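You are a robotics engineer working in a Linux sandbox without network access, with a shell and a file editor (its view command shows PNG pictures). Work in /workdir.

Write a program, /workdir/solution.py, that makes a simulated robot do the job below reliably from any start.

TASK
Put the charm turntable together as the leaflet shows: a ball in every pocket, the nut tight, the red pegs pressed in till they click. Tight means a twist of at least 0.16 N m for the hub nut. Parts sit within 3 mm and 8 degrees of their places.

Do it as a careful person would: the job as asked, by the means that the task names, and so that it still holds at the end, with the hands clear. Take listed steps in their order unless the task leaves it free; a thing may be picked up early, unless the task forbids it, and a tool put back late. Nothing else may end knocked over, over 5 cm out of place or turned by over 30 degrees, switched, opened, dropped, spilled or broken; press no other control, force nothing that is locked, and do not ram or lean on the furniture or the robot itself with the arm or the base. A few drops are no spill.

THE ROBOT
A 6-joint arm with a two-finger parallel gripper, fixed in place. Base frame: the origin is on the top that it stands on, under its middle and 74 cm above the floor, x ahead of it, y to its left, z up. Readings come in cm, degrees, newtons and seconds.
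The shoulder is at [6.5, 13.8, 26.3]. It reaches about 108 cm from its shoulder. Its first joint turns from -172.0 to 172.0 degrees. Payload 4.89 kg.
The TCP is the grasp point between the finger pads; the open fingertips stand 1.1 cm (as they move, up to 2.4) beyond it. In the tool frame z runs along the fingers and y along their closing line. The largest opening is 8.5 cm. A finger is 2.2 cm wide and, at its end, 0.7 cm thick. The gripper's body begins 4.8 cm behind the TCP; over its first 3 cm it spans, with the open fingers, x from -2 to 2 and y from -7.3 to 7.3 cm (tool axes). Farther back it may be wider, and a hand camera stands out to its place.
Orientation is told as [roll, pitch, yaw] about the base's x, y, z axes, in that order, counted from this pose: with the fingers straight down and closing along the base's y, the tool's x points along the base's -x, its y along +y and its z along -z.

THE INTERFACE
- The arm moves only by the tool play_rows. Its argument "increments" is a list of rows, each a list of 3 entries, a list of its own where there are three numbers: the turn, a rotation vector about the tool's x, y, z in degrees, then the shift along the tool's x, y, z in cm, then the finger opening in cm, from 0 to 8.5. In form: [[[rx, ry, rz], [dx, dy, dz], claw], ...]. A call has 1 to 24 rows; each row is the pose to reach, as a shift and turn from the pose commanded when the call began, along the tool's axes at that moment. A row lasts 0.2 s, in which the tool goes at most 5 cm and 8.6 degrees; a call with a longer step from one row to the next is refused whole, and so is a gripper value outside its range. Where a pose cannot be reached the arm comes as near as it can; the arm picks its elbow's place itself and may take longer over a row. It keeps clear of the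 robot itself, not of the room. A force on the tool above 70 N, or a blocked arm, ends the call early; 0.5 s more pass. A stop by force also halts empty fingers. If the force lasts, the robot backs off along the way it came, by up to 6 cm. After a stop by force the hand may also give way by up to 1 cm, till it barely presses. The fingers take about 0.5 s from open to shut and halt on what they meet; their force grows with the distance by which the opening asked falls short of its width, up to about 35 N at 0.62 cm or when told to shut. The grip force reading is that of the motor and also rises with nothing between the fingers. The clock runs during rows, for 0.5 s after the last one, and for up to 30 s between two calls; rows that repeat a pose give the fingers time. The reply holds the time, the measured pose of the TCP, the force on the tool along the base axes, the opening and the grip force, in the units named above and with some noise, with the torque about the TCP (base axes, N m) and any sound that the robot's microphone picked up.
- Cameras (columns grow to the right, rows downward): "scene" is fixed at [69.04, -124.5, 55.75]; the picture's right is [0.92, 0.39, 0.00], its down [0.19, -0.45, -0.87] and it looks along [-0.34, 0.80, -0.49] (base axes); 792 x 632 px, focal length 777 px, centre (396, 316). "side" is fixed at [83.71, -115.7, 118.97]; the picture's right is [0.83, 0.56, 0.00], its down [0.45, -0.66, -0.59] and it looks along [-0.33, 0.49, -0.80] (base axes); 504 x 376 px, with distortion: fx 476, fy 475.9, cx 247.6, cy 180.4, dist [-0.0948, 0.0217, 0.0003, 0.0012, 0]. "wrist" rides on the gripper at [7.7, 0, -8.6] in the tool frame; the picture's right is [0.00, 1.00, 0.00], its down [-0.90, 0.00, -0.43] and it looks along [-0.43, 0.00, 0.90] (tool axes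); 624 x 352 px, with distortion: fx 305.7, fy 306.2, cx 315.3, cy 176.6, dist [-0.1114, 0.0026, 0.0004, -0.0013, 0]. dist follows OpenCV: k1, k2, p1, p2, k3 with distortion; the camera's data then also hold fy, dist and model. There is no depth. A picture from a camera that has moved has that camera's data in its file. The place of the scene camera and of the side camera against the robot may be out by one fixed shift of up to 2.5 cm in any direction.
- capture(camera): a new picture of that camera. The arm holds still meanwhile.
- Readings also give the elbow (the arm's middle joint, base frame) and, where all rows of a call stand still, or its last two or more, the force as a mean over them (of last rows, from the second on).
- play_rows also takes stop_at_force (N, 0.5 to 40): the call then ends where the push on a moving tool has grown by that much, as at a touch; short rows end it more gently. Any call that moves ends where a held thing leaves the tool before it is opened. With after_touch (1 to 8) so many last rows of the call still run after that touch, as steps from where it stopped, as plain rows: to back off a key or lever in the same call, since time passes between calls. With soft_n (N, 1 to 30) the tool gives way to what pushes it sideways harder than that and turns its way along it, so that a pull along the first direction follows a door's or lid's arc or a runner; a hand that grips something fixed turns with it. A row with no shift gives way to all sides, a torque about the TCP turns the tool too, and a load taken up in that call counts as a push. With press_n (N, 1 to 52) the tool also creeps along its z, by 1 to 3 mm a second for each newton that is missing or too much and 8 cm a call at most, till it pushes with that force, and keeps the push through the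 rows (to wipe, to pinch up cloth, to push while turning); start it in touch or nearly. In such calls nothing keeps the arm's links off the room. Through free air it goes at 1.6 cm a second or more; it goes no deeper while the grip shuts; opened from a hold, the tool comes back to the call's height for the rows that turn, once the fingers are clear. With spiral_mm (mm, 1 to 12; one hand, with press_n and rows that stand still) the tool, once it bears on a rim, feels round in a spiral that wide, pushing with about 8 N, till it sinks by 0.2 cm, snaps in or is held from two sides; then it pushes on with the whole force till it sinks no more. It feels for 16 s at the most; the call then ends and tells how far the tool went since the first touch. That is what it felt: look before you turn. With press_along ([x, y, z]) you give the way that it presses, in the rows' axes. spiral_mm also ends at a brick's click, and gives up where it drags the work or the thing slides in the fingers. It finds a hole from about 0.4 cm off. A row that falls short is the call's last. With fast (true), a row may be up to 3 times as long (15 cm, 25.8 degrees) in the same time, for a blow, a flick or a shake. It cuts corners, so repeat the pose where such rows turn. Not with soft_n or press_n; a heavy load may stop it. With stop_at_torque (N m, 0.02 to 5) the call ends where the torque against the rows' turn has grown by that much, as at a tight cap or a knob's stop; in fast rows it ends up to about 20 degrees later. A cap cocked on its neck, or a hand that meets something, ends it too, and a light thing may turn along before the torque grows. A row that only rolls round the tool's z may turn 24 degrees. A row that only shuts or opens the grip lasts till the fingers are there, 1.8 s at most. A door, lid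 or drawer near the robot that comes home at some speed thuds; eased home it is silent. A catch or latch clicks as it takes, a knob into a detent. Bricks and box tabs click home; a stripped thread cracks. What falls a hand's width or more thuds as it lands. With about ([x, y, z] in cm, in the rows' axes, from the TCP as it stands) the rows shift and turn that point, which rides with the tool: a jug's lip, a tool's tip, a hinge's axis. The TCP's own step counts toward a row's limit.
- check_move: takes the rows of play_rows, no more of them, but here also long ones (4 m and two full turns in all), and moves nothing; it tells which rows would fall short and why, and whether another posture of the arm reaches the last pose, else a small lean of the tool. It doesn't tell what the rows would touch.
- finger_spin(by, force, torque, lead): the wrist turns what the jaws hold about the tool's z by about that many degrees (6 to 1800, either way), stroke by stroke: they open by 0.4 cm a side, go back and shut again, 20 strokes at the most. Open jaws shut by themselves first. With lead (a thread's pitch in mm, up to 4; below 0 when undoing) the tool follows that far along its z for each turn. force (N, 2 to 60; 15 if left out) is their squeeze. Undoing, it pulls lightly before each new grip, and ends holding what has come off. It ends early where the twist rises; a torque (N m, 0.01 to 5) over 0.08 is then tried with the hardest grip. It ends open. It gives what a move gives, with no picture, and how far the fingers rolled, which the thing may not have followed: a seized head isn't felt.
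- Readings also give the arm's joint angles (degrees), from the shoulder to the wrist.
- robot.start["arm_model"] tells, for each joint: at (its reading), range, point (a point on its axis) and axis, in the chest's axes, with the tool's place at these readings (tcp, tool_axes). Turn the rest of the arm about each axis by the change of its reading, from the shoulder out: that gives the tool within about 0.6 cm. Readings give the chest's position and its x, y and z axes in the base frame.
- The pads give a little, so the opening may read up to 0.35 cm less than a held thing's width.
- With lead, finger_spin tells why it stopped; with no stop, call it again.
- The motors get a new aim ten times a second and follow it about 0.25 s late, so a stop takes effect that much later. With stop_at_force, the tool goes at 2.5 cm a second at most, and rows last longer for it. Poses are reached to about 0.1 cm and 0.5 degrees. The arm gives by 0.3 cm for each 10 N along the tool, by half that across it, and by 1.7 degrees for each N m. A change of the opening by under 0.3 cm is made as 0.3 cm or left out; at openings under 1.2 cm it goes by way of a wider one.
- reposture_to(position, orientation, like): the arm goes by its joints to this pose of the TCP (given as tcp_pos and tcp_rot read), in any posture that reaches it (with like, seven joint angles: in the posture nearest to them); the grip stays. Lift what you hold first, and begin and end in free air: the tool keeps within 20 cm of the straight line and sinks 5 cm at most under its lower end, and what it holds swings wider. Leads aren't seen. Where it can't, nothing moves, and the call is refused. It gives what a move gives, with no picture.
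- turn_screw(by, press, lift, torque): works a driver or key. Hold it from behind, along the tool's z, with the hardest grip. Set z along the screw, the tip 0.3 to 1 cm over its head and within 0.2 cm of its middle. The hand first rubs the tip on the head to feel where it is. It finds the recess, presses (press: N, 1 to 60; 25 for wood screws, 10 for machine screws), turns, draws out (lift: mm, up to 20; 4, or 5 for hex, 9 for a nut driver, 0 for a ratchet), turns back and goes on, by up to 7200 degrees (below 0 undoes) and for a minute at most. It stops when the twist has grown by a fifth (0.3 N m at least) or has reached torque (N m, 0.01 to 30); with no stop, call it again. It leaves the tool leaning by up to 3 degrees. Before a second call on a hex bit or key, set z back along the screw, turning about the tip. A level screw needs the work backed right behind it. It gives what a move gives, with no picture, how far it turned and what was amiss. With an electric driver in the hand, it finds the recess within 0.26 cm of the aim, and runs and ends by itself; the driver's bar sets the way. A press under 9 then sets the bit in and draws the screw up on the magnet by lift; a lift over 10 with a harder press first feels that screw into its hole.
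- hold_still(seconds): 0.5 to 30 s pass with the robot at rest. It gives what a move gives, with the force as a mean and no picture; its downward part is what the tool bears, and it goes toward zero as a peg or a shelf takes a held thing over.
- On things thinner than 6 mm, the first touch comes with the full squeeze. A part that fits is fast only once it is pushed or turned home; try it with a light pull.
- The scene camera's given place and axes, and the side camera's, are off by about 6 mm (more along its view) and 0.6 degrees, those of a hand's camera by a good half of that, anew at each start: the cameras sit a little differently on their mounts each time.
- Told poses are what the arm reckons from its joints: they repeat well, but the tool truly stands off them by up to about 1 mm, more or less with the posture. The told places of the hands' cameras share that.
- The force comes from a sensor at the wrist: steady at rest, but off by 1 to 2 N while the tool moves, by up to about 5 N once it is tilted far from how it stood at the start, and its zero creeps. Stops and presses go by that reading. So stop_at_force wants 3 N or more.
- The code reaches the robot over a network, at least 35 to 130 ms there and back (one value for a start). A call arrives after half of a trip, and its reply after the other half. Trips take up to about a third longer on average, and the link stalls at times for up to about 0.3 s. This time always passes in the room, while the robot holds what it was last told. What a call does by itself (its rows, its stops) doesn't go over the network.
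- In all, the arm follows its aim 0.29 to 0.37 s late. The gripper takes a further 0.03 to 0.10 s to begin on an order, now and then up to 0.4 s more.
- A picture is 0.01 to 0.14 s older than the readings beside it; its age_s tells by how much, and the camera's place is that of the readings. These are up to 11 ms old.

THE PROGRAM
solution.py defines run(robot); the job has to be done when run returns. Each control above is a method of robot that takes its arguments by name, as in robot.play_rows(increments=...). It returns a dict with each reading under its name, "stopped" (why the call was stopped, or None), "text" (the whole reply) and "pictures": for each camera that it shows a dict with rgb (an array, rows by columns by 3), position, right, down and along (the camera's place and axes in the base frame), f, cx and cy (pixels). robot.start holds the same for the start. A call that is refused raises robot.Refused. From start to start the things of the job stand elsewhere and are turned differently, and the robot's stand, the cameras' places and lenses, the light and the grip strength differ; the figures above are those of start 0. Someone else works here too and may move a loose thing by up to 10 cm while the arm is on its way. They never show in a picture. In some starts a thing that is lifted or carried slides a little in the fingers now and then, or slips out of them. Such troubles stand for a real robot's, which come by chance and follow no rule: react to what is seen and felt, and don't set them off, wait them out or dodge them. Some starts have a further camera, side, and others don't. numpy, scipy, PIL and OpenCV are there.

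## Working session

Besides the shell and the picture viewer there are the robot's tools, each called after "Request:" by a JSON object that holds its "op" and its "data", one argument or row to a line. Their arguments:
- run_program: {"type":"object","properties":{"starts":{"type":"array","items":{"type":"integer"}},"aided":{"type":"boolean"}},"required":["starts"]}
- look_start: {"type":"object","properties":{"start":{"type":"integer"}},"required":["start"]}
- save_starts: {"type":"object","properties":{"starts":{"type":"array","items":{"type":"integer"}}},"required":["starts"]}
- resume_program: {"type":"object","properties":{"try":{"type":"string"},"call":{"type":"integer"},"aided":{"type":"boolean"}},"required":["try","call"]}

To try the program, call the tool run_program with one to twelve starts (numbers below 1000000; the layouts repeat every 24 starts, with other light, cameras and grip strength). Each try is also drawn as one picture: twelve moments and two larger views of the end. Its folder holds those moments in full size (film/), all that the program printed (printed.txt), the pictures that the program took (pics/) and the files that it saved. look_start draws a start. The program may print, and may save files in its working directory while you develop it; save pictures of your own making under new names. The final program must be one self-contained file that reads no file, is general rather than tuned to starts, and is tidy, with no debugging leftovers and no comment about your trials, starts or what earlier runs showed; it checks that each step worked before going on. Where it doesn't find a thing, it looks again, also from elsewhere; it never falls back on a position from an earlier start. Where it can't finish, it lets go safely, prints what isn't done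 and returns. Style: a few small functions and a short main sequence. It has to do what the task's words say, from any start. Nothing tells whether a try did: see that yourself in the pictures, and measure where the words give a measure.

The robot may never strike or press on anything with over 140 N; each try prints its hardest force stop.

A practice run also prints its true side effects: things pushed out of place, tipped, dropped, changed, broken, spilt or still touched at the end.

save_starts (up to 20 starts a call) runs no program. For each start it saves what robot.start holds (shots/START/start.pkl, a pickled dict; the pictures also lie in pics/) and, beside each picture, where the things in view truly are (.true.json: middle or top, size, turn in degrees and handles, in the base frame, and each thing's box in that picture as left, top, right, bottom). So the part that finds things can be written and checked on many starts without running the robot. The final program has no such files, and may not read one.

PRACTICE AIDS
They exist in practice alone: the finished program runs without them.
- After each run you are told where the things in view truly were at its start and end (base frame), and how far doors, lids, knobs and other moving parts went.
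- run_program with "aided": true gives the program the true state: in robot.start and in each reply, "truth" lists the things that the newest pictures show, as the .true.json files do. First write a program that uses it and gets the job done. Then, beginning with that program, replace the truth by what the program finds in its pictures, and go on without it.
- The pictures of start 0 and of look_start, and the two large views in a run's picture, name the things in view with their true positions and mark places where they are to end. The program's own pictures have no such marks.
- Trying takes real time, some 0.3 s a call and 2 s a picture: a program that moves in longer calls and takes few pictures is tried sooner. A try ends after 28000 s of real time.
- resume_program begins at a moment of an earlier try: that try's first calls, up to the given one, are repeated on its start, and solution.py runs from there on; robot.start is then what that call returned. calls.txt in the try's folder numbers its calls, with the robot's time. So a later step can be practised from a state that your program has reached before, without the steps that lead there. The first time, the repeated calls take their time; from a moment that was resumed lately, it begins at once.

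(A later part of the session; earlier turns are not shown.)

View /tmp/m0.png

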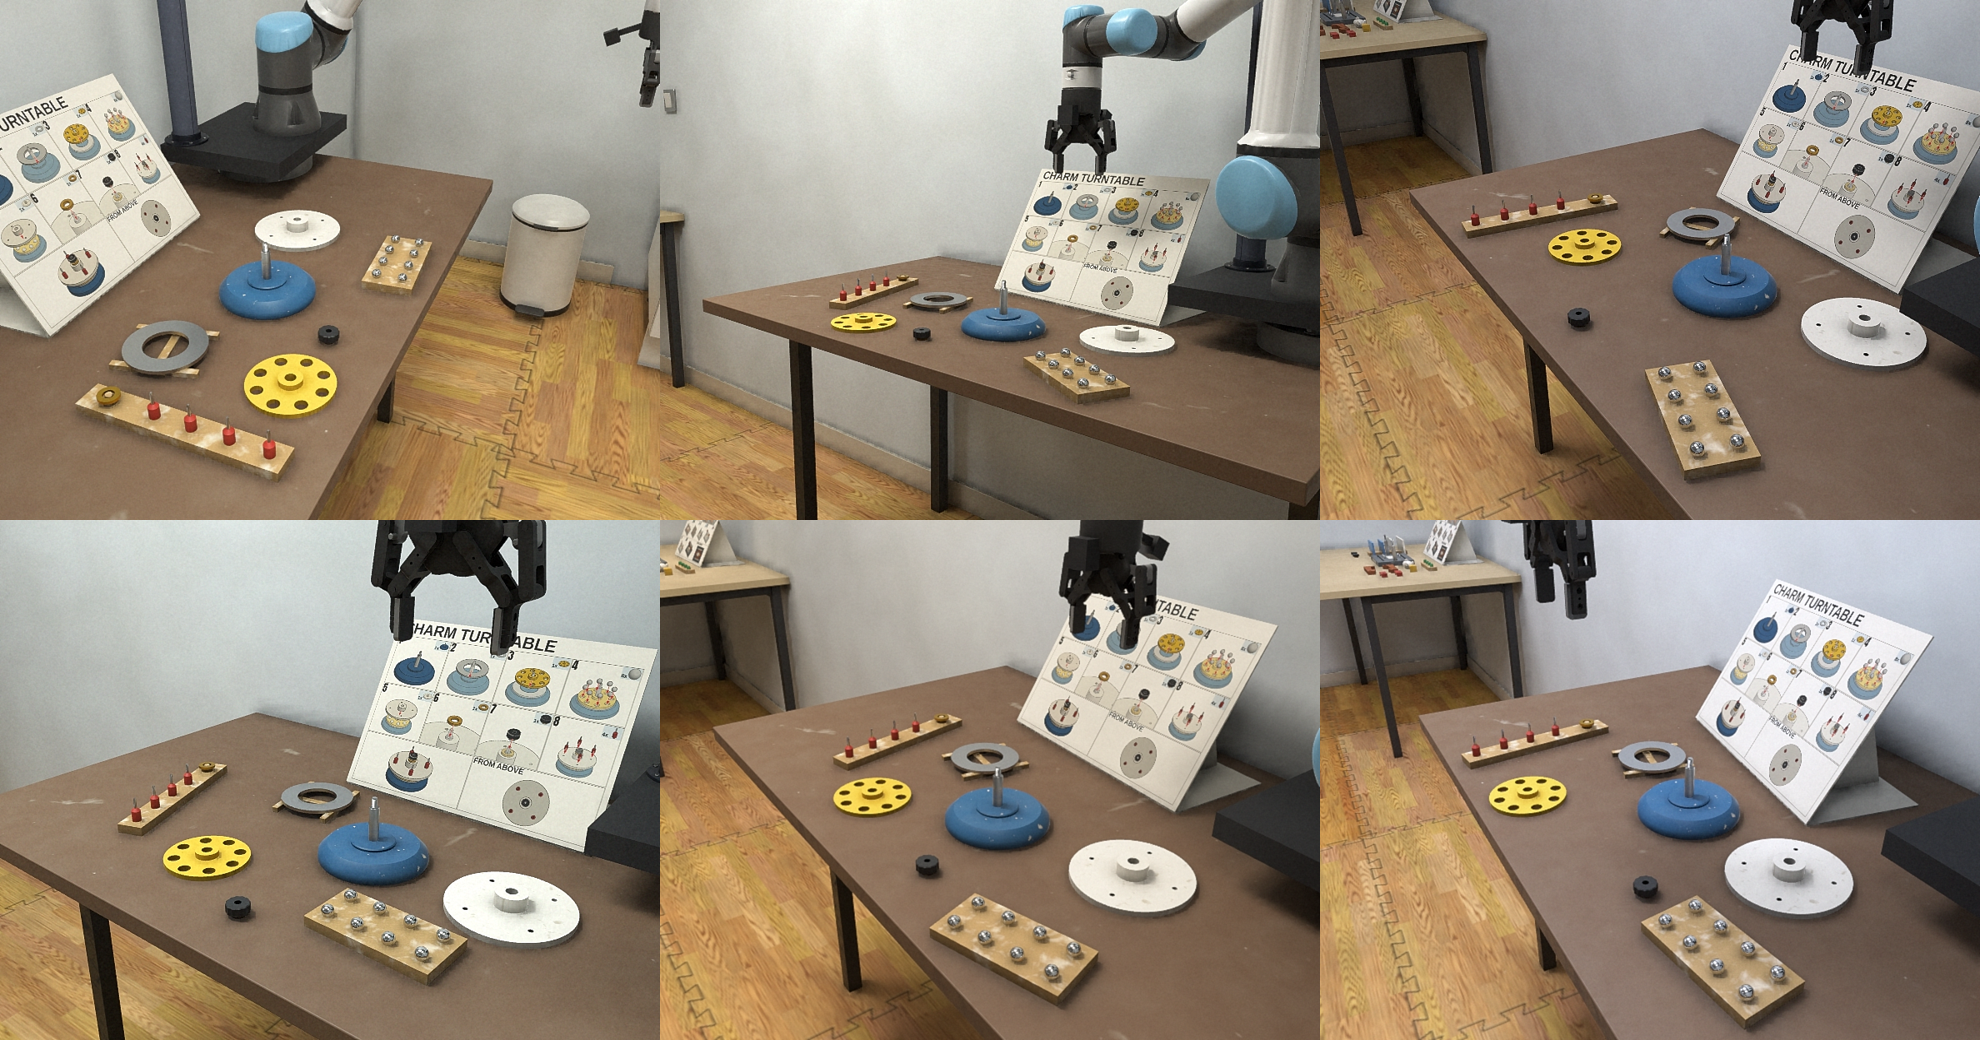

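View /tmp/m1.png

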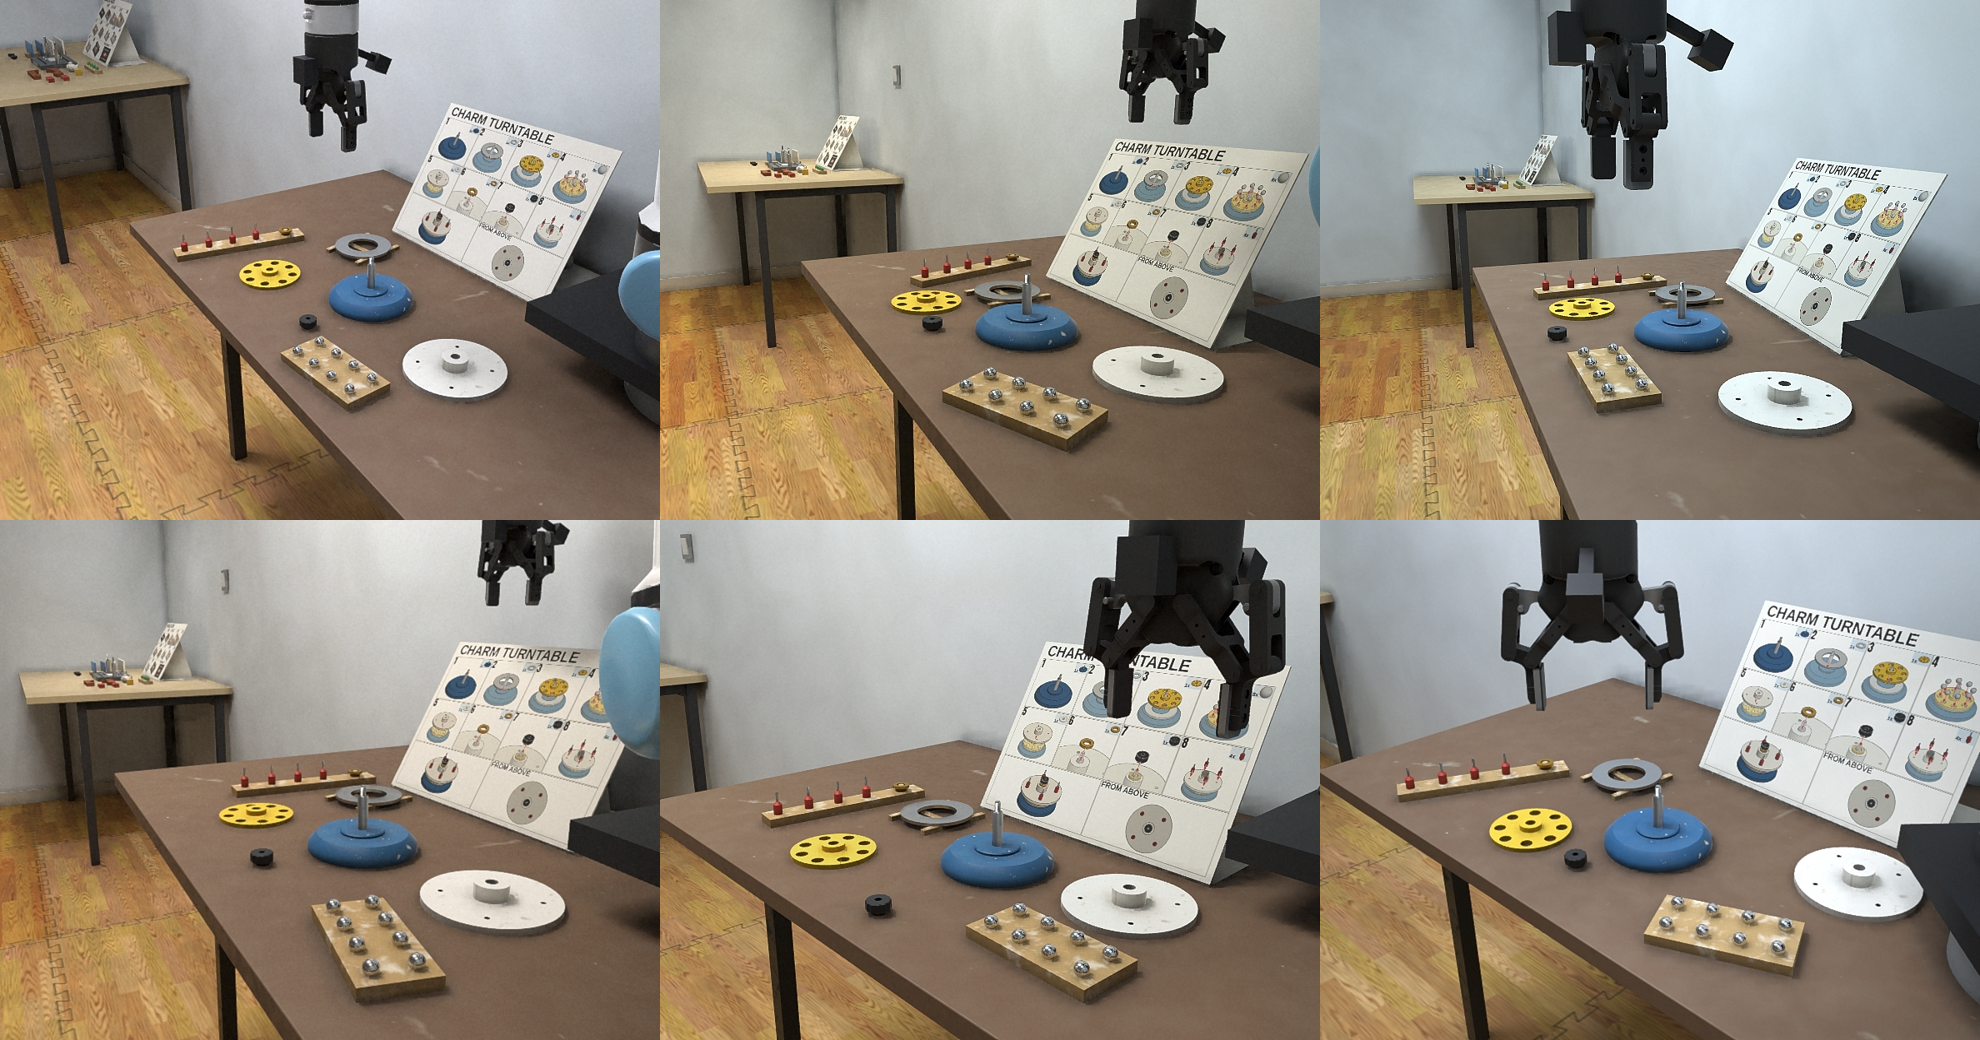

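```bash
cd /workdir && python3 -c "
from PIL import Image
im=Image.open('shots/3/pics/000_scene.png').crop((400,110,792,410)).resize((392*4,300*4),Image.LANCZOS); im.save('/tmp/l.png')
im=Image.open('shots/11/pics/000_scene.png').crop((440,80,792,400)).resize((352*4,320*4),Image.LANCZOS); im.save('/tmp/l2.png')
"
python3 -c "
import json,pickle,glob,numpy as np
for s in range(40):
    d=pickle.load(open(f'shots/{s}/start.pkl','rb'))
    th={}
    for f in glob.glob(f'shots/{s}/pics/*.true.json'):
        for t in json.load(open(f))['things']:
            th.setdefault(t['name'],set()).add((*t['centre'],t['yaw']))
    print(s,d['tcp_pos'],d['tcp_rot'],d['joint angles'],list(d['pictures']),d['chest position'])
    o=''
    for n in ['turntable foot','race ring','ball cage','turntable platter','brass washer','hub nut']:
        o+=f' {n.split()[1]}:{list(th.get(n,[None]))[0]}'
    for n in ['steel ball','charm peg']:
        if n in th: a=np.array(list(th[n])); o+=f' {n.split()[1]}x{len(a)}:{a.mean(0).round(1)}'
    print('   ',o, set(th)-{'turntable foot','race ring','ball cage','turntable platter','brass washer','hub nut','steel ball','charm peg'})
"
```

```text
0 [76.17, 10.74, 22.01] [0.0, 0.0, 0.0] [-2.2, 33.9, 0.0, 79.2, 113.1, 90.0, -2.2] ['scene', 'wrist', 'side'] [-0.08, 0.01, 26.3]
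     foot:(26.9, -49.5, 4.6, 98.0) ring:(21.3, -68.1, 1.2, 104.0) cage:(39.8, -67.8, 0.8, 88.0) platter:(21.8, -28.1, 1.3, 104.0) washer:(21.9, -80.1, 2.3, 90.0) nut:(40.4, -56.9, 0.9, 62.0) ballx8:[ 43.  -33.6   1.9  94. ] pegx2:[ 40.9 -80.2   2.9  90. ] set()
1 [5.55, -45.86, 28.04] [0.0, 0.0, -0.1] [-107.5, -2.2, 0.0, 117.2, 114.9, 90.0, -107.4] ['scene', 'wrist', 'side'] [0.01, 0.0, 26.27]
     foot:(27.1, -46.7, 4.6, 75.0) ring:(21.4, -68.1, 1.2, 103.0) cage:(41.1, -67.8, 0.8, 100.0) platter:(19.2, -26.5, 1.3, 86.0) washer:(14.4, -86.0, 2.3, 104.0) nut:(40.6, -53.5, 0.9, 105.0) ballx8:[ 40.6 -23.    1.9  63. ] pegx2:[ 32.8 -81.4   2.9 104. ] set()
2 [8.67, -42.69, 32.16] [0.0, 0.0, 0.0] [-104.7, -9.1, 0.0, 116.8, 107.7, 90.0, -104.6] ['scene', 'wrist', 'side'] [-0.01, -0.01, 26.3]
     foot:(22.5, -45.4, 4.6, 85.0) ring:(13.5, -63.5, 1.2, 118.0) cage:(33.2, -67.9, 0.8, 68.0) platter:(14.2, -27.0, 1.3, 92.0) washer:(24.3, -80.6, 2.3, 83.0) nut:(44.0, -49.2, 0.9, 89.0) ballx8:[ 41.7 -25.4   1.9  71. ] pegx2:[ 43.2 -83.1   2.9  83. ] set()
3 [38.26, -28.65, 35.31] [-0.1, -0.1, 0.0] [-59.7, -9.9, 0.0, 112.6, 102.9, 90.0, -59.7] ['scene', 'wrist', 'side'] [0.01, 0.01, 26.29]
     foot:(21.4, -47.1, 4.6, 84.0) ring:(11.7, -64.6, 1.2, 100.0) cage:(35.4, -64.5, 0.8, 95.0) platter:(21.7, -27.1, 1.3, 93.0) washer:(14.9, -86.5, 2.3, 109.0) nut:(42.4, -51.7, 0.9, 59.0) ballx8:[ 35.7 -35.8   1.9  88. ] pegx2:[ 32.9 -80.4   2.9 109. ] set()
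4 [15.19, -42.67, 27.31] [0.0, -0.1, 0.1] [-95.8, -5.0, 0.0, 120.9, 115.8, 89.9, -95.8] ['scene', 'wrist', 'side'] [0.01, -0.01, 26.3]
     foot:(27.5, -48.0, 4.6, 88.0) ring:(17.4, -65.1, 1.2, 80.0) cage:(38.7, -64.7, 0.8, 91.0) platter:(21.8, -27.4, 1.3, 64.0) washer:(15.0, -82.5, 2.3, 102.0) nut:(42.0, -43.3, 0.9, 54.0) ballx8:[ 42.2 -25.6   1.9 107. ] pegx2:[ 33.6 -78.6   2.9 102. ] set()
5 [40.92, -49.93, 32.85] [0.0, 0.0, 0.0] [-67.7, 15.8, 0.0, 89.2, 105.0, 90.0, -67.7] ['scene', 'wrist', 'side'] [0.0, 0.02, 26.31]
     foot:(23.3, -49.2, 4.6, 99.0) ring:(19.6, -66.6, 1.2, 77.0) cage:(42.3, -65.0, 0.8, 87.0) platter:(20.8, -29.9, 1.3, 84.0) washer:(24.3, -83.1, 2.3, 96.0) nut:(37.9, -35.7, 0.9, 125.0) ballx8:[ 36.6 -22.3   1.9  97. ] pegx2:[ 43.2 -81.2   2.9  96. ] set()
6 [35.17, -44.64, 33.48] [0.0, 0.0, 0.0] [-71.4, 5.4, 0.0, 100.8, 106.2, 90.0, -71.3] ['scene', 'wrist', 'side'] [0.02, 0.0, 26.3]
     foot:(24.7, -48.8, 4.6, 105.0) ring:(13.9, -67.4, 1.2, 101.0) cage:(35.4, -67.3, 0.8, 95.0) platter:(26.0, -24.3, 1.3, 90.0) washer:(24.8, -80.7, 2.3, 81.0) nut:(38.5, -47.1, 0.9, 83.0) ballx8:[ 42.2 -33.    1.9  97. ] pegx2:[ 43.6 -83.7   2.9  81. ] set()
7 [13.07, -41.26, 31.6] [0.0, 0.0, 0.0] [-98.9, -10.2, 0.0, 118.5, 108.3, 90.0, -98.9] ['scene', 'wrist', 'side'] [0.01, -0.0, 26.3]
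     foot:(28.2, -49.1, 4.6, 85.0) ring:(22.6, -66.2, 1.2, 93.0) cage:(36.6, -68.3, 0.8, 94.0) platter:(20.9, -29.2, 1.3, 78.0) washer:(11.7, -84.9, 2.3, 104.0) nut:(40.1, -56.4, 0.9, 76.0) ballx8:[ 40.5 -27.9   1.9 115. ] pegx2:[ 30.2 -80.5   2.9 104. ] set()
8 [45.31, -14.29, 29.28] [0.1, 0.0, -0.1] [-38.7, -9.0, 0.0, 121.2, 112.1, 90.0, -38.6] ['scene', 'wrist', 'side'] [0.01, 0.0, 26.3]
     foot:(23.6, -49.1, 4.6, 111.0) ring:(14.6, -67.6, 1.2, 86.0) cage:(34.9, -67.3, 0.8, 101.0) platter:(21.7, -23.1, 1.3, 120.0) washer:(17.7, -79.5, 2.3, 93.0) nut:(42.3, -54.3, 0.9, 66.0) ballx8:[ 39.3 -36.4   1.9  88. ] pegx2:[ 36.7 -78.4   2.9  93. ] set()
9 [-4.27, -55.87, 34.01] [0.0, 0.0, 0.0] [-114.0, 9.9, 0.0, 94.8, 104.7, 90.0, -114.0] ['scene', 'wrist', 'side'] [-0.01, -0.0, 26.31]
     foot:(26.3, -47.1, 4.6, 98.0) ring:(13.9, -67.8, 1.2, 102.0) cage:(34.4, -67.2, 0.8, 83.0) platter:(21.6, -25.7, 1.3, 92.0) washer:(10.1, -79.9, 2.3, 87.0) nut:(40.6, -47.8, 0.9, 55.0) ballx8:[ 38.8 -22.2   1.9  79. ] pegx2:[ 29.1 -81.1   2.9  87. ] set()
10 [41.78, -13.07, 28.48] [-0.1, 0.0, -0.1] [-40.6, -14.6, 0.0, 126.7, 112.2, 90.0, -40.6] ['scene', 'wrist', 'side'] [-0.0, -0.01, 26.31]
     foot:(24.8, -48.5, 4.6, 103.0) ring:(19.0, -68.3, 1.2, 89.0) cage:(38.4, -67.0, 0.8, 75.0) platter:(22.0, -29.4, 1.3, 84.0) washer:(16.7, -80.9, 2.3, 83.0) nut:(44.2, -47.8, 0.9, 61.0) ballx8:[ 36.8 -28.4   1.9  89. ] pegx2:[ 35.5 -83.4   2.9  83. ] set()
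11 [0.55, 47.48, 31.87] [0.0, 0.0, 0.0] [80.3, -1.6, 0.0, 110.5, 108.9, 90.0, 80.3] ['scene', 'wrist', 'side'] [-0.01, 0.0, 26.32]
     foot:(28.3, 40.9, 4.6, -136.0) ring:(48.9, 45.2, 1.2, -142.0) cage:(32.5, 58.9, 0.8, -136.0) platter:(17.5, 16.2, 1.3, -126.0) washer:(51.3, 58.6, 2.3, -162.0) nut:(23.4, 52.0, 0.9, -113.0) ballx8:[   7.4   34.2    1.9 -112. ] pegx2:[  45.6   76.7    2.9 -162. ] set()
12 [47.67, -27.67, 25.43] [0.0, 0.0, 0.0] [-49.1, 5.2, 0.0, 113.7, 118.9, 90.0, -49.1] ['scene', 'wrist', 'side'] [-0.01, -0.01, 26.29]
     foot:(25.2, -49.3, 4.6, 92.0) ring:(16.6, -66.7, 1.2, 77.0) cage:(41.3, -63.8, 0.8, 80.0) platter:(21.2, -27.1, 1.3, 95.0) washer:(23.7, -81.5, 2.3, 97.0) nut:(42.7, -45.6, 0.9, 90.0) ballx8:[ 40.9 -27.2   1.9 111. ] pegx2:[ 42.6 -79.    2.9  97. ] set()
13 [51.31, -34.29, 25.67] [0.0, 0.0, 0.0] [-50.7, 14.0, 0.0, 102.8, 116.8, 90.0, -50.7] ['scene', 'wrist', 'side'] [0.01, 0.0, 26.3]
     foot:(22.1, -47.2, 4.6, 61.0) ring:(17.6, -66.7, 1.2, 72.0) cage:(38.4, -65.0, 0.8, 92.0) platter:(18.1, -26.3, 1.3, 91.0) washer:(19.6, -81.4, 2.3, 98.0) nut:(39.4, -51.5, 0.9, 94.0) ballx8:[ 35.5 -22.9   1.9  90. ] pegx2:[ 38.4 -78.8   2.9  98. ] set()
14 [54.71, -18.84, 28.67] [0.0, 0.0, 0.0] [-36.0, 6.2, 0.0, 107.5, 113.6, 90.0, -36.0] ['scene', 'wrist', 'side'] [0.01, -0.01, 26.29]
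     foot:(27.5, -47.8, 4.6, 91.0) ring:(17.0, -67.2, 1.2, 114.0) cage:(35.8, -64.3, 0.8, 104.0) platter:(22.8, -26.1, 1.3, 88.0) washer:(19.3, -80.6, 2.3, 71.0) nut:(38.2, -49.9, 0.9, 90.0) ballx8:[ 39.5 -25.    1.9 105. ] pegx2:[ 37.2 -86.7   2.9  71. ] set()
15 [62.18, 11.91, 22.02] [0.0, 0.0, 0.0] [-1.5, 17.2, 0.0, 104.6, 121.8, 90.0, -1.5] ['scene', 'wrist', 'side'] [-0.08, -0.0, 26.29]
     foot:(26.4, -45.6, 4.6, 82.0) ring:(15.6, -65.5, 1.2, 89.0) cage:(31.6, -64.9, 0.8, 89.0) platter:(21.1, -25.5, 1.3, 108.0) washer:(22.5, -80.0, 2.3, 72.0) nut:(42.2, -39.4, 0.9, 100.0) ballx8:[ 37.4 -22.4   1.9  96. ] pegx2:[ 40.6 -86.    2.9  72. ] set()
16 [17.23, -40.83, 30.76] [0.0, 0.0, -0.1] [-93.1, -9.1, 0.0, 118.9, 109.9, 90.0, -93.0] ['scene', 'wrist', 'side'] [0.01, 0.0, 26.29]
     foot:(25.7, -48.9, 4.6, 76.0) ring:(22.3, -68.6, 1.2, 98.0) cage:(42.8, -59.3, 0.8, 89.0) platter:(22.1, -22.4, 1.3, 79.0) washer:(23.7, -80.7, 2.3, 79.0) nut:(44.7, -41.6, 0.9, 112.0) ballx8:[ 39.6 -24.7   1.9 101. ] pegx2:[ 42.3 -84.2   2.9  79. ] set()
17 [33.43, -30.4, 30.52] [-0.1, 0.1, -0.1] [-67.0, -11.1, 0.0, 120.9, 109.8, 90.1, -66.9] ['scene', 'wrist', 'side'] [0.02, -0.01, 26.29]
     foot:(30.0, -50.7, 4.6, 89.0) ring:(13.0, -63.6, 1.2, 105.0) cage:(30.3, -67.0, 0.8, 102.0) platter:(24.2, -24.4, 1.3, 61.0) washer:(22.6, -78.9, 2.3, 62.0) nut:(44.9, -47.8, 0.9, 56.0) ballx8:[ 42.7 -25.    1.9  97. ] pegx2:[ 39.4 -87.6   2.9  62. ] set()
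18 [46.85, -17.7, 26.42] [0.0, 0.0, -0.1] [-41.0, -3.1, 0.0, 120.6, 117.5, 90.0, -40.9] ['scene', 'wrist', 'side'] [-0.01, 0.01, 26.3]
     foot:(23.9, -49.1, 4.6, 79.0) ring:(19.6, -66.3, 1.2, 92.0) cage:(40.5, -68.0, 0.8, 111.0) platter:(23.5, -22.7, 1.3, 97.0) washer:(6.4, -81.7, 2.3, 92.0) nut:(40.9, -55.2, 0.9, 58.0) ballx8:[ 40.8 -24.8   1.9  69. ] pegx2:[ 25.4 -80.9   2.9  92. ] set()
19 [46.01, -31.48, 33.58] [0.0, 0.0, -0.1] [-53.4, 2.0, 0.0, 104.3, 106.3, 90.0, -53.4] ['scene', 'wrist', 'side'] [-0.01, -0.01, 26.31]
     foot:(27.1, -49.2, 4.6, 100.0) ring:(19.4, -68.4, 1.2, 85.0) cage:(37.7, -68.0, 0.8, 106.0) platter:(20.4, -26.0, 1.3, 92.0) washer:(23.1, -79.7, 2.3, 71.0) nut:(42.4, -40.5, 0.9, 118.0) ballx8:[ 37.5 -24.7   1.9 103. ] pegx2:[ 41.  -86.    2.9  71. ] set()
20 [40.73, -35.63, 26.51] [0.0, 0.0, 0.0] [-61.3, 4.1, 0.0, 113.1, 117.3, 90.0, -61.3] ['scene', 'wrist', 'side'] [0.01, -0.02, 26.3]
     foot:(24.2, -46.9, 4.6, 86.0) ring:(19.7, -64.1, 1.2, 97.0) cage:(41.2, -69.1, 0.8, 85.0) platter:(20.5, -25.5, 1.3, 83.0) washer:(16.3, -83.0, 2.3, 90.0) nut:(38.9, -52.7, 0.9, 114.0) ballx8:[ 40.9 -26.4   1.9  76. ] pegx2:[ 35.3 -83.2   2.9  90. ] set()
21 [38.54, -21.63, 24.73] [0.0, 0.0, 0.0] [-53.7, -10.1, 0.0, 129.4, 119.3, 90.0, -53.6] ['scene', 'wrist', 'side'] [0.01, 0.01, 26.31]
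     foot:(23.5, -48.3, 4.6, 127.0) ring:(21.8, -66.7, 1.2, 97.0) cage:(41.9, -65.0, 0.8, 84.0) platter:(21.6, -22.6, 1.3, 115.0) washer:(25.0, -82.1, 2.3, 86.0) nut:(37.3, -51.3, 0.9, 104.0) ballx8:[ 42.3 -25.7   1.9  74. ] pegx2:[ 44.  -83.4   2.9  86. ] set()
22 [5.56, -45.44, 33.1] [0.0, 0.0, -0.1] [-107.7, -5.5, 0.0, 112.3, 106.7, 90.0, -107.6] ['scene', 'wrist', 'side'] [0.02, 0.0, 26.3]
     foot:(25.5, -49.0, 4.6, 81.0) ring:(15.7, -67.6, 1.2, 86.0) cage:(35.8, -66.7, 0.8, 98.0) platter:(22.3, -27.4, 1.3, 120.0) washer:(10.4, -80.5, 2.3, 86.0) nut:(42.5, -39.8, 0.9, 114.0) ballx8:[ 41.6 -25.6   1.9 100. ] pegx2:[ 29.3 -82.    2.9  86. ] set()
23 [47.71, -14.92, 29.35] [0.0, -0.1, -0.1] [-37.3, -5.4, 0.0, 118.0, 112.7, 90.0, -37.2] ['scene', 'wrist', 'side'] [0.01, -0.01, 26.32]
     foot:(23.3, -44.9, 4.6, 88.0) ring:(16.3, -63.9, 1.2, 93.0) cage:(32.3, -68.0, 0.8, 84.0) platter:(25.4, -23.0, 1.3, 84.0) washer:(18.8, -79.7, 2.3, 81.0) nut:(39.1, -48.4, 0.9, 64.0) ballx8:[ 42.1 -27.    1.9 104. ] pegx2:[ 37.6 -82.5   2.9  81. ] set()
24 [76.17, 10.75, 22.0] [0.0, 0.0, 0.0] [-2.2, 33.9, 0.0, 79.2, 113.1, 90.0, -2.2] ['scene', 'wrist', 'side'] [-0.05, -0.01, 26.31]
     foot:(26.9, -49.5, 4.6, 98.0) ring:(21.3, -68.1, 1.2, 104.0) cage:(39.8, -67.8, 0.8, 88.0) platter:(21.8, -28.1, 1.3, 104.0) washer:(21.9, -80.1, 2.3, 90.0) nut:(40.4, -56.9, 0.9, 62.0) ballx8:[ 43.  -33.6   1.9  94. ] pegx2:[ 40.9 -80.2   2.9  90. ] set()
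25 [76.03, 8.66, 22.05] [0.0, 0.0, 0.1] [-3.9, 33.3, 0.0, 80.0, 113.4, 90.0, -3.9] ['scene', 'wrist', 'side'] [-0.09, -0.0, 26.29]
     foot:(27.0, -46.7, 4.6, 75.0) ring:(21.3, -68.1, 1.2, 103.0) cage:(41.0, -67.8, 0.8, 100.0) platter:(19.1, -26.5, 1.3, 86.0) washer:(14.4, -86.0, 2.3, 104.0) nut:(40.5, -53.5, 0.9, 105.0) ballx8:[ 40.5 -23.    1.9  63. ] pegx2:[ 32.8 -81.4   2.9 104. ] set()
26 [36.61, -42.97, 26.79] [0.0, 0.0, -0.1] [-69.2, 8.0, 0.0, 108.4, 116.4, 90.0, -69.2] ['scene', 'wrist', 'side'] [-0.0, -0.02, 26.31]
     foot:(22.5, -45.4, 4.6, 85.0) ring:(13.5, -63.5, 1.2, 118.0) cage:(33.2, -67.9, 0.8, 68.0) platter:(14.2, -27.0, 1.3, 92.0) washer:(24.3, -80.6, 2.3, 83.0) nut:(44.0, -49.2, 0.9, 89.0) ballx8:[ 41.7 -25.4   1.9  71. ] pegx2:[ 43.2 -83.1   2.9  83. ] set()
27 [3.3, -60.05, 29.16] [0.1, 0.0, -0.1] [-105.4, 16.3, 0.0, 94.2, 110.4, 90.0, -105.4] ['scene', 'wrist', 'side'] [0.01, -0.0, 26.32]
     foot:(21.4, -47.1, 4.6, 84.0) ring:(11.7, -64.6, 1.2, 100.0) cage:(35.4, -64.5, 0.8, 95.0) platter:(21.7, -27.1, 1.3, 93.0) washer:(14.9, -86.5, 2.3, 109.0) nut:(42.4, -51.6, 0.9, 59.0) ballx8:[ 35.7 -35.8   1.9  88. ] pegx2:[ 32.9 -80.4   2.9 109. ] set()
28 [3.8, -55.98, 35.31] [-0.1, 0.0, 0.1] [-106.1, 8.4, 0.0, 94.7, 103.1, 90.0, -106.1] ['scene', 'wrist', 'side'] [-0.0, -0.01, 26.27]
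     foot:(27.5, -48.0, 4.6, 88.0) ring:(17.4, -65.1, 1.2, 80.0) cage:(38.7, -64.7, 0.8, 91.0) platter:(21.8, -27.4, 1.3, 64.0) washer:(15.0, -82.5, 2.3, 102.0) nut:(42.0, -43.3, 0.9, 54.0) ballx8:[ 42.2 -25.6   1.9 107. ] pegx2:[ 33.6 -78.6   2.9 102. ] set()
29 [29.92, -50.83, 32.28] [-0.1, 0.1, -0.1] [-78.5, 9.7, 0.0, 97.7, 107.4, 90.1, -78.5] ['scene', 'wrist', 'side'] [-0.0, -0.0, 26.31]
     foot:(23.3, -49.2, 4.6, 99.0) ring:(19.6, -66.6, 1.2, 77.0) cage:(42.3, -65.0, 0.8, 87.0) platter:(20.8, -29.9, 1.3, 84.0) washer:(24.3, -83.1, 2.3, 96.0) nut:(37.9, -35.7, 0.9, 125.0) ballx8:[ 36.6 -22.3   1.9  97. ] pegx2:[ 43.2 -81.2   2.9  96. ] set()
30 [5.57, -47.66, 35.14] [-0.1, 0.0, 0.0] [-106.9, -3.2, 0.0, 107.1, 104.0, 89.9, -107.0] ['scene', 'wrist', 'side'] [-0.0, 0.01, 26.3]
     foot:(24.7, -48.8, 4.6, 105.0) ring:(13.9, -67.4, 1.2, 101.0) cage:(35.4, -67.3, 0.8, 95.0) platter:(26.0, -24.3, 1.3, 90.0) washer:(24.8, -80.7, 2.3, 81.0) nut:(38.5, -47.1, 0.9, 83.0) ballx8:[ 42.2 -33.    1.9  97. ] pegx2:[ 43.6 -83.7   2.9  81. ] set()
31 [19.57, -41.18, 27.07] [0.0, 0.0, 0.0] [-89.8, -5.3, 0.0, 121.6, 116.3, 90.0, -89.7] ['scene', 'wrist', 'side'] [0.01, 0.01, 26.3]
     foot:(28.2, -49.1, 4.6, 85.0) ring:(22.6, -66.2, 1.2, 93.0) cage:(36.6, -68.3, 0.8, 94.0) platter:(20.9, -29.2, 1.3, 78.0) washer:(11.7, -84.9, 2.3, 104.0) nut:(40.1, -56.4, 0.9, 76.0) ballx8:[ 40.5 -27.9   1.9 115. ] pegx2:[ 30.2 -80.5   2.9 104. ] set()
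32 [75.86, 6.5, 22.04] [0.0, 0.0, 0.1] [-5.7, 32.9, 0.0, 80.9, 113.8, 90.0, -5.8] ['scene', 'wrist', 'side'] [-0.08, -0.01, 26.31]
     foot:(23.5, -49.1, 4.6, 111.0) ring:(14.5, -67.6, 1.2, 86.0) cage:(34.8, -67.3, 0.8, 101.0) platter:(21.6, -23.1, 1.3, 120.0) washer:(17.7, -79.5, 2.3, 93.0) nut:(42.2, -54.3, 0.9, 66.0) ballx8:[ 39.2 -36.4   1.9  88. ] pegx2:[ 36.6 -78.4   2.9  93. ] set()
33 [44.37, -26.43, 28.24] [0.0, 0.0, 0.0] [-51.3, -1.4, 0.0, 116.0, 114.6, 90.0, -51.3] ['scene', 'wrist', 'side'] [0.0, -0.01, 26.31]
     foot:(26.3, -47.1, 4.6, 98.0) ring:(13.9, -67.8, 1.2, 102.0) cage:(34.4, -67.2, 0.8, 83.0) platter:(21.6, -25.7, 1.3, 92.0) washer:(10.1, -79.9, 2.3, 87.0) nut:(40.6, -47.8, 0.9, 55.0) ballx8:[ 38.8 -22.2   1.9  79. ] pegx2:[ 29.1 -81.1   2.9  87. ] set()
34 [44.61, -34.26, 28.57] [0.0, 0.0, 0.0] [-56.6, 5.4, 0.0, 108.5, 113.8, 90.0, -56.6] ['scene', 'wrist', 'side'] [-0.01, -0.01, 26.29]
     foot:(24.8, -48.5, 4.6, 103.0) ring:(19.0, -68.3, 1.2, 89.0) cage:(38.4, -67.0, 0.8, 75.0) platter:(22.0, -29.4, 1.3, 84.0) washer:(16.7, -80.9, 2.3, 83.0) nut:(44.2, -47.9, 0.9, 61.0) ballx8:[ 36.8 -28.4   1.9  89. ] pegx2:[ 35.5 -83.4   2.9  83. ] set()
35 [16.92, 57.43, 33.44] [-0.1, 0.0, 0.0] [66.0, 12.3, 0.0, 92.7, 105.0, 90.0, 66.0] ['scene', 'wrist', 'side'] [-0.01, 0.0, 26.29]
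     foot:(28.3, 40.9, 4.6, -136.0) ring:(48.9, 45.2, 1.2, -142.0) cage:(32.5, 58.9, 0.8, -136.0) platter:(17.5, 16.2, 1.3, -126.0) washer:(51.3, 58.6, 2.3, -162.0) nut:(23.4, 52.0, 0.9, -113.0) ballx8:[   7.4   34.2    1.9 -112. ] pegx2:[  45.6   76.7    2.9 -162. ] set()
36 [-1.47, -54.37, 24.5] [0.0, 0.0, 0.0] [-112.0, 12.2, 0.0, 107.0, 119.2, 90.0, -111.9] ['scene', 'wrist', 'side'] [0.03, 0.01, 26.31]
     foot:(25.2, -49.3, 4.6, 92.0) ring:(16.6, -66.7, 1.2, 77.0) cage:(41.3, -63.8, 0.8, 80.0) platter:(21.2, -27.1, 1.3, 95.0) washer:(23.7, -81.5, 2.3, 97.0) nut:(42.7, -45.6, 0.9, 90.0) ballx8:[ 40.9 -27.2   1.9 111. ] pegx2:[ 42.6 -79.    2.9  97. ] set()
37 [-0.56, -57.58, 33.71] [0.0, 0.0, 0.0] [-109.9, 11.5, 0.0, 93.3, 104.8, 90.0, -109.8] ['scene', 'wrist', 'side'] [-0.0, -0.02, 26.31]
     foot:(22.1, -47.2, 4.6, 61.0) ring:(17.6, -66.7, 1.2, 72.0) cage:(38.4, -65.0, 0.8, 92.0) platter:(18.1, -26.3, 1.3, 91.0) washer:(19.6, -81.4, 2.3, 98.0) nut:(39.4, -51.5, 0.9, 94.0) ballx8:[ 35.5 -22.9   1.9  90. ] pegx2:[ 38.4 -78.8   2.9  98. ] set()
38 [56.8, -19.04, 28.68] [0.0, 0.0, -0.1] [-34.9, 8.8, 0.0, 104.3, 113.1, 90.0, -34.8] ['scene', 'wrist', 'side'] [0.01, -0.02, 26.32]
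     foot:(27.5, -47.8, 4.6, 91.0) ring:(17.0, -67.2, 1.2, 114.0) cage:(35.8, -64.3, 0.8, 104.0) platter:(22.8, -26.1, 1.3, 88.0) washer:(19.3, -80.6, 2.3, 71.0) nut:(38.2, -49.9, 0.9, 90.0) ballx8:[ 39.5 -25.    1.9 105. ] pegx2:[ 37.2 -86.7   2.9  71. ] set()
39 [43.76, -38.78, 25.85] [0.0, 0.0, 0.0] [-60.1, 10.3, 0.0, 107.1, 117.4, 90.0, -60.1] ['scene', 'wrist', 'side'] [-0.0, 0.0, 26.3]
     foot:(26.4, -45.6, 4.6, 82.0) ring:(15.6, -65.5, 1.2, 89.0) cage:(31.6, -64.9, 0.8, 89.0) platter:(21.1, -25.6, 1.3, 108.0) washer:(22.6, -80.0, 2.3, 72.0) nut:(42.3, -39.5, 0.9, 100.0) ballx8:[ 37.5 -22.5   1.9  96. ] pegx2:[ 40.6 -86.    2.9  72. ] set()
```

View /tmp/l.png

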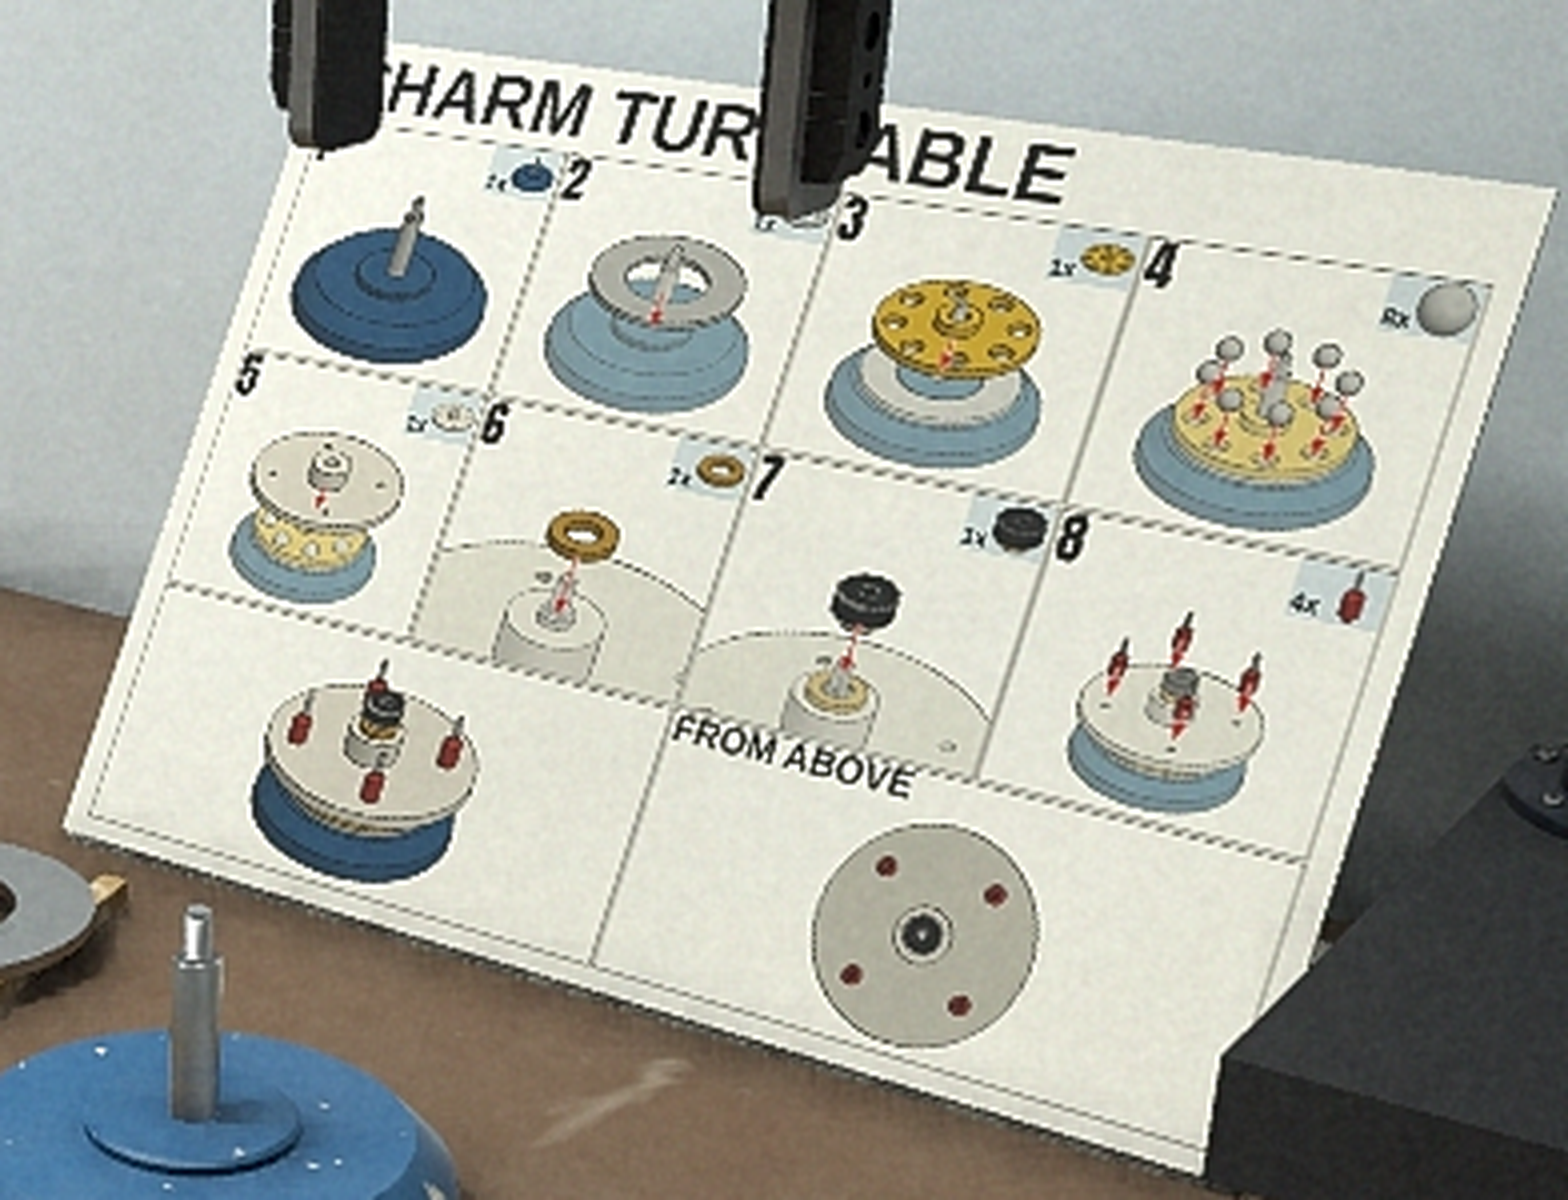

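```bash
cd /workdir && python3 -c "
from PIL import Image
W,H=495,395
m=Image.new('RGB',(W*4,H*3))
for k,i in enumerate([12,13,14,15,16,17,18,19,20,21,35,25]): m.paste(Image.open(f'shots/{i}/pics/000_scene.png').resize((W,H)),((k%4)*W,(k//4)*H))
m.save('/tmp/m0.png')
W,H=624,352
m=Image.new('RGB',(W*3,H*3))
for k,i in enumerate([1,3,5,6,11,13,20,26,35]): m.paste(Image.open(f'shots/{i}/pics/000_wrist.png').resize((W,H)),((k%3)*W,(k//3)*H))
m.save('/tmp/m1.png')
"
python3 -c "
import pickle,numpy as np
for s in range(0,40,3):
    d=pickle.load(open(f'/workdir/shots/{s}/start.pkl','rb'))
    p=d['pictures']['wrist']; q=d['pictures']['scene']
    print(s,(np.array(p['position'])-d['tcp_pos']).round(2),p['along'],p['right'],p['f'],p['cx'],p['cy'],p['dist'],p['rgb'].shape,'|',q['position'],q['f'],'dist' in q)
"
```

```text
0 [-7.69 -0.01  8.62] [ 0.4308  0.0015 -0.9024] [-1.0e-04  1.0e+00  1.7e-03] 305.7 315.3 176.6 [-0.1114  0.0026  0.0004 -0.0013  0.    ] (352, 624, 3) | [  69.04 -124.5    55.75] 776.8 False
3 [-7.7   0.04  8.6 ] [ 0.4337 -0.0018 -0.9011] [ 0.0013  1.     -0.0013] 305.7 315.3 176.6 [-0.1114  0.0026  0.0004 -0.0013  0.    ] (352, 624, 3) | [91.42  0.5  46.55] 844.0 False
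6 [-7.67 -0.02  8.58] [ 0.4302  0.     -0.9027] [-2.e-04  1.e+00 -0.e+00] 305.7 315.3 176.6 [-0.1114  0.0026  0.0004 -0.0013  0.    ] (352, 624, 3) | [88.9  44.28 65.57] 868.2 False
9 [-7.66  0.04  8.6 ] [ 4.295e-01 -8.000e-04 -9.030e-01] [ 7.e-04  1.e+00 -4.e-04] 305.7 315.3 176.6 [-0.1114  0.0026  0.0004 -0.0013  0.    ] (352, 624, 3) | [67.83 27.39 33.21] 796.0 False
12 [-7.69 -0.02  8.62] [ 0.4289 -0.001  -0.9034] [-5.0e-04  1.0e+00 -1.4e-03] 305.7 315.3 176.6 [-0.1114  0.0026  0.0004 -0.0013  0.    ] (352, 624, 3) | [  57.12 -127.95   50.86] 867.5 False
15 [-7.7   0.02  8.6 ] [ 4.298e-01 -5.000e-04 -9.030e-01] [ 8.e-04  1.e+00 -2.e-04] 305.7 315.3 176.6 [-0.1114  0.0026  0.0004 -0.0013  0.    ] (352, 624, 3) | [  49.01 -129.47   52.09] 748.9 False
18 [-7.7  -0.01  8.6 ] [ 4.309e-01 -4.000e-04 -9.024e-01] [2.6e-03 1.0e+00 8.0e-04] 305.7 315.3 176.6 [-0.1114  0.0026  0.0004 -0.0013  0.    ] (352, 624, 3) | [132.46  15.21  54.46] 868.2 False
21 [-7.69 -0.03  8.6 ] [ 4.305e-01 -5.000e-04 -9.026e-01] [1.7e-03 1.0e+00 3.0e-04] 305.7 315.3 176.6 [-0.1114  0.0026  0.0004 -0.0013  0.    ] (352, 624, 3) | [88.29 20.46 41.05] 794.2 False
24 [-7.72  0.    8.6 ] [ 4.299e-01 -9.000e-04 -9.029e-01] [ 9.e-04  1.e+00 -6.e-04] 305.7 315.3 176.6 [-0.1114  0.0026  0.0004 -0.0013  0.    ] (352, 624, 3) | [  87.65 -120.25   44.5 ] 764.5 False
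27 [-7.65  0.03  8.59] [ 0.4313 -0.     -0.9022] [0. 1. 0.] 305.7 315.3 176.6 [-0.1114  0.0026  0.0004 -0.0013  0.    ] (352, 624, 3) | [  79.85 -119.01   44.26] 699.0 False
30 [-7.69 -0.01  8.59] [ 0.4325 -0.0028 -0.9016] [-1.0e-04  1.0e+00 -3.2e-03] 305.7 315.3 176.6 [-0.1114  0.0026  0.0004 -0.0013  0.    ] (352, 624, 3) | [60.26  1.14 79.34] 739.9 False
33 [-7.68 -0.02  8.61] [ 4.309e-01  3.000e-04 -9.023e-01] [9.e-04 1.e+00 9.e-04] 305.7 315.3 176.6 [-0.1114  0.0026  0.0004 -0.0013  0.    ] (352, 624, 3) | [53.26 32.25 38.73] 762.8 False
36 [-7.66  0.    8.62] [ 4.306e-01  2.000e-04 -9.025e-01] [1.e-03 1.e+00 7.e-04] 305.7 315.3 176.6 [-0.1114  0.0026  0.0004 -0.0013  0.    ] (352, 624, 3) | [76.53 20.46 30.87] 753.8 False
39 [-7.71  0.01  8.61] [ 0.4308 -0.0015 -0.9025] [ 0.0013  1.     -0.001 ] 305.7 315.3 176.6 [-0.1114  0.0026  0.0004 -0.0013  0.    ] (352, 624, 3) | [87.6  55.97 48.37] 868.2 False
```

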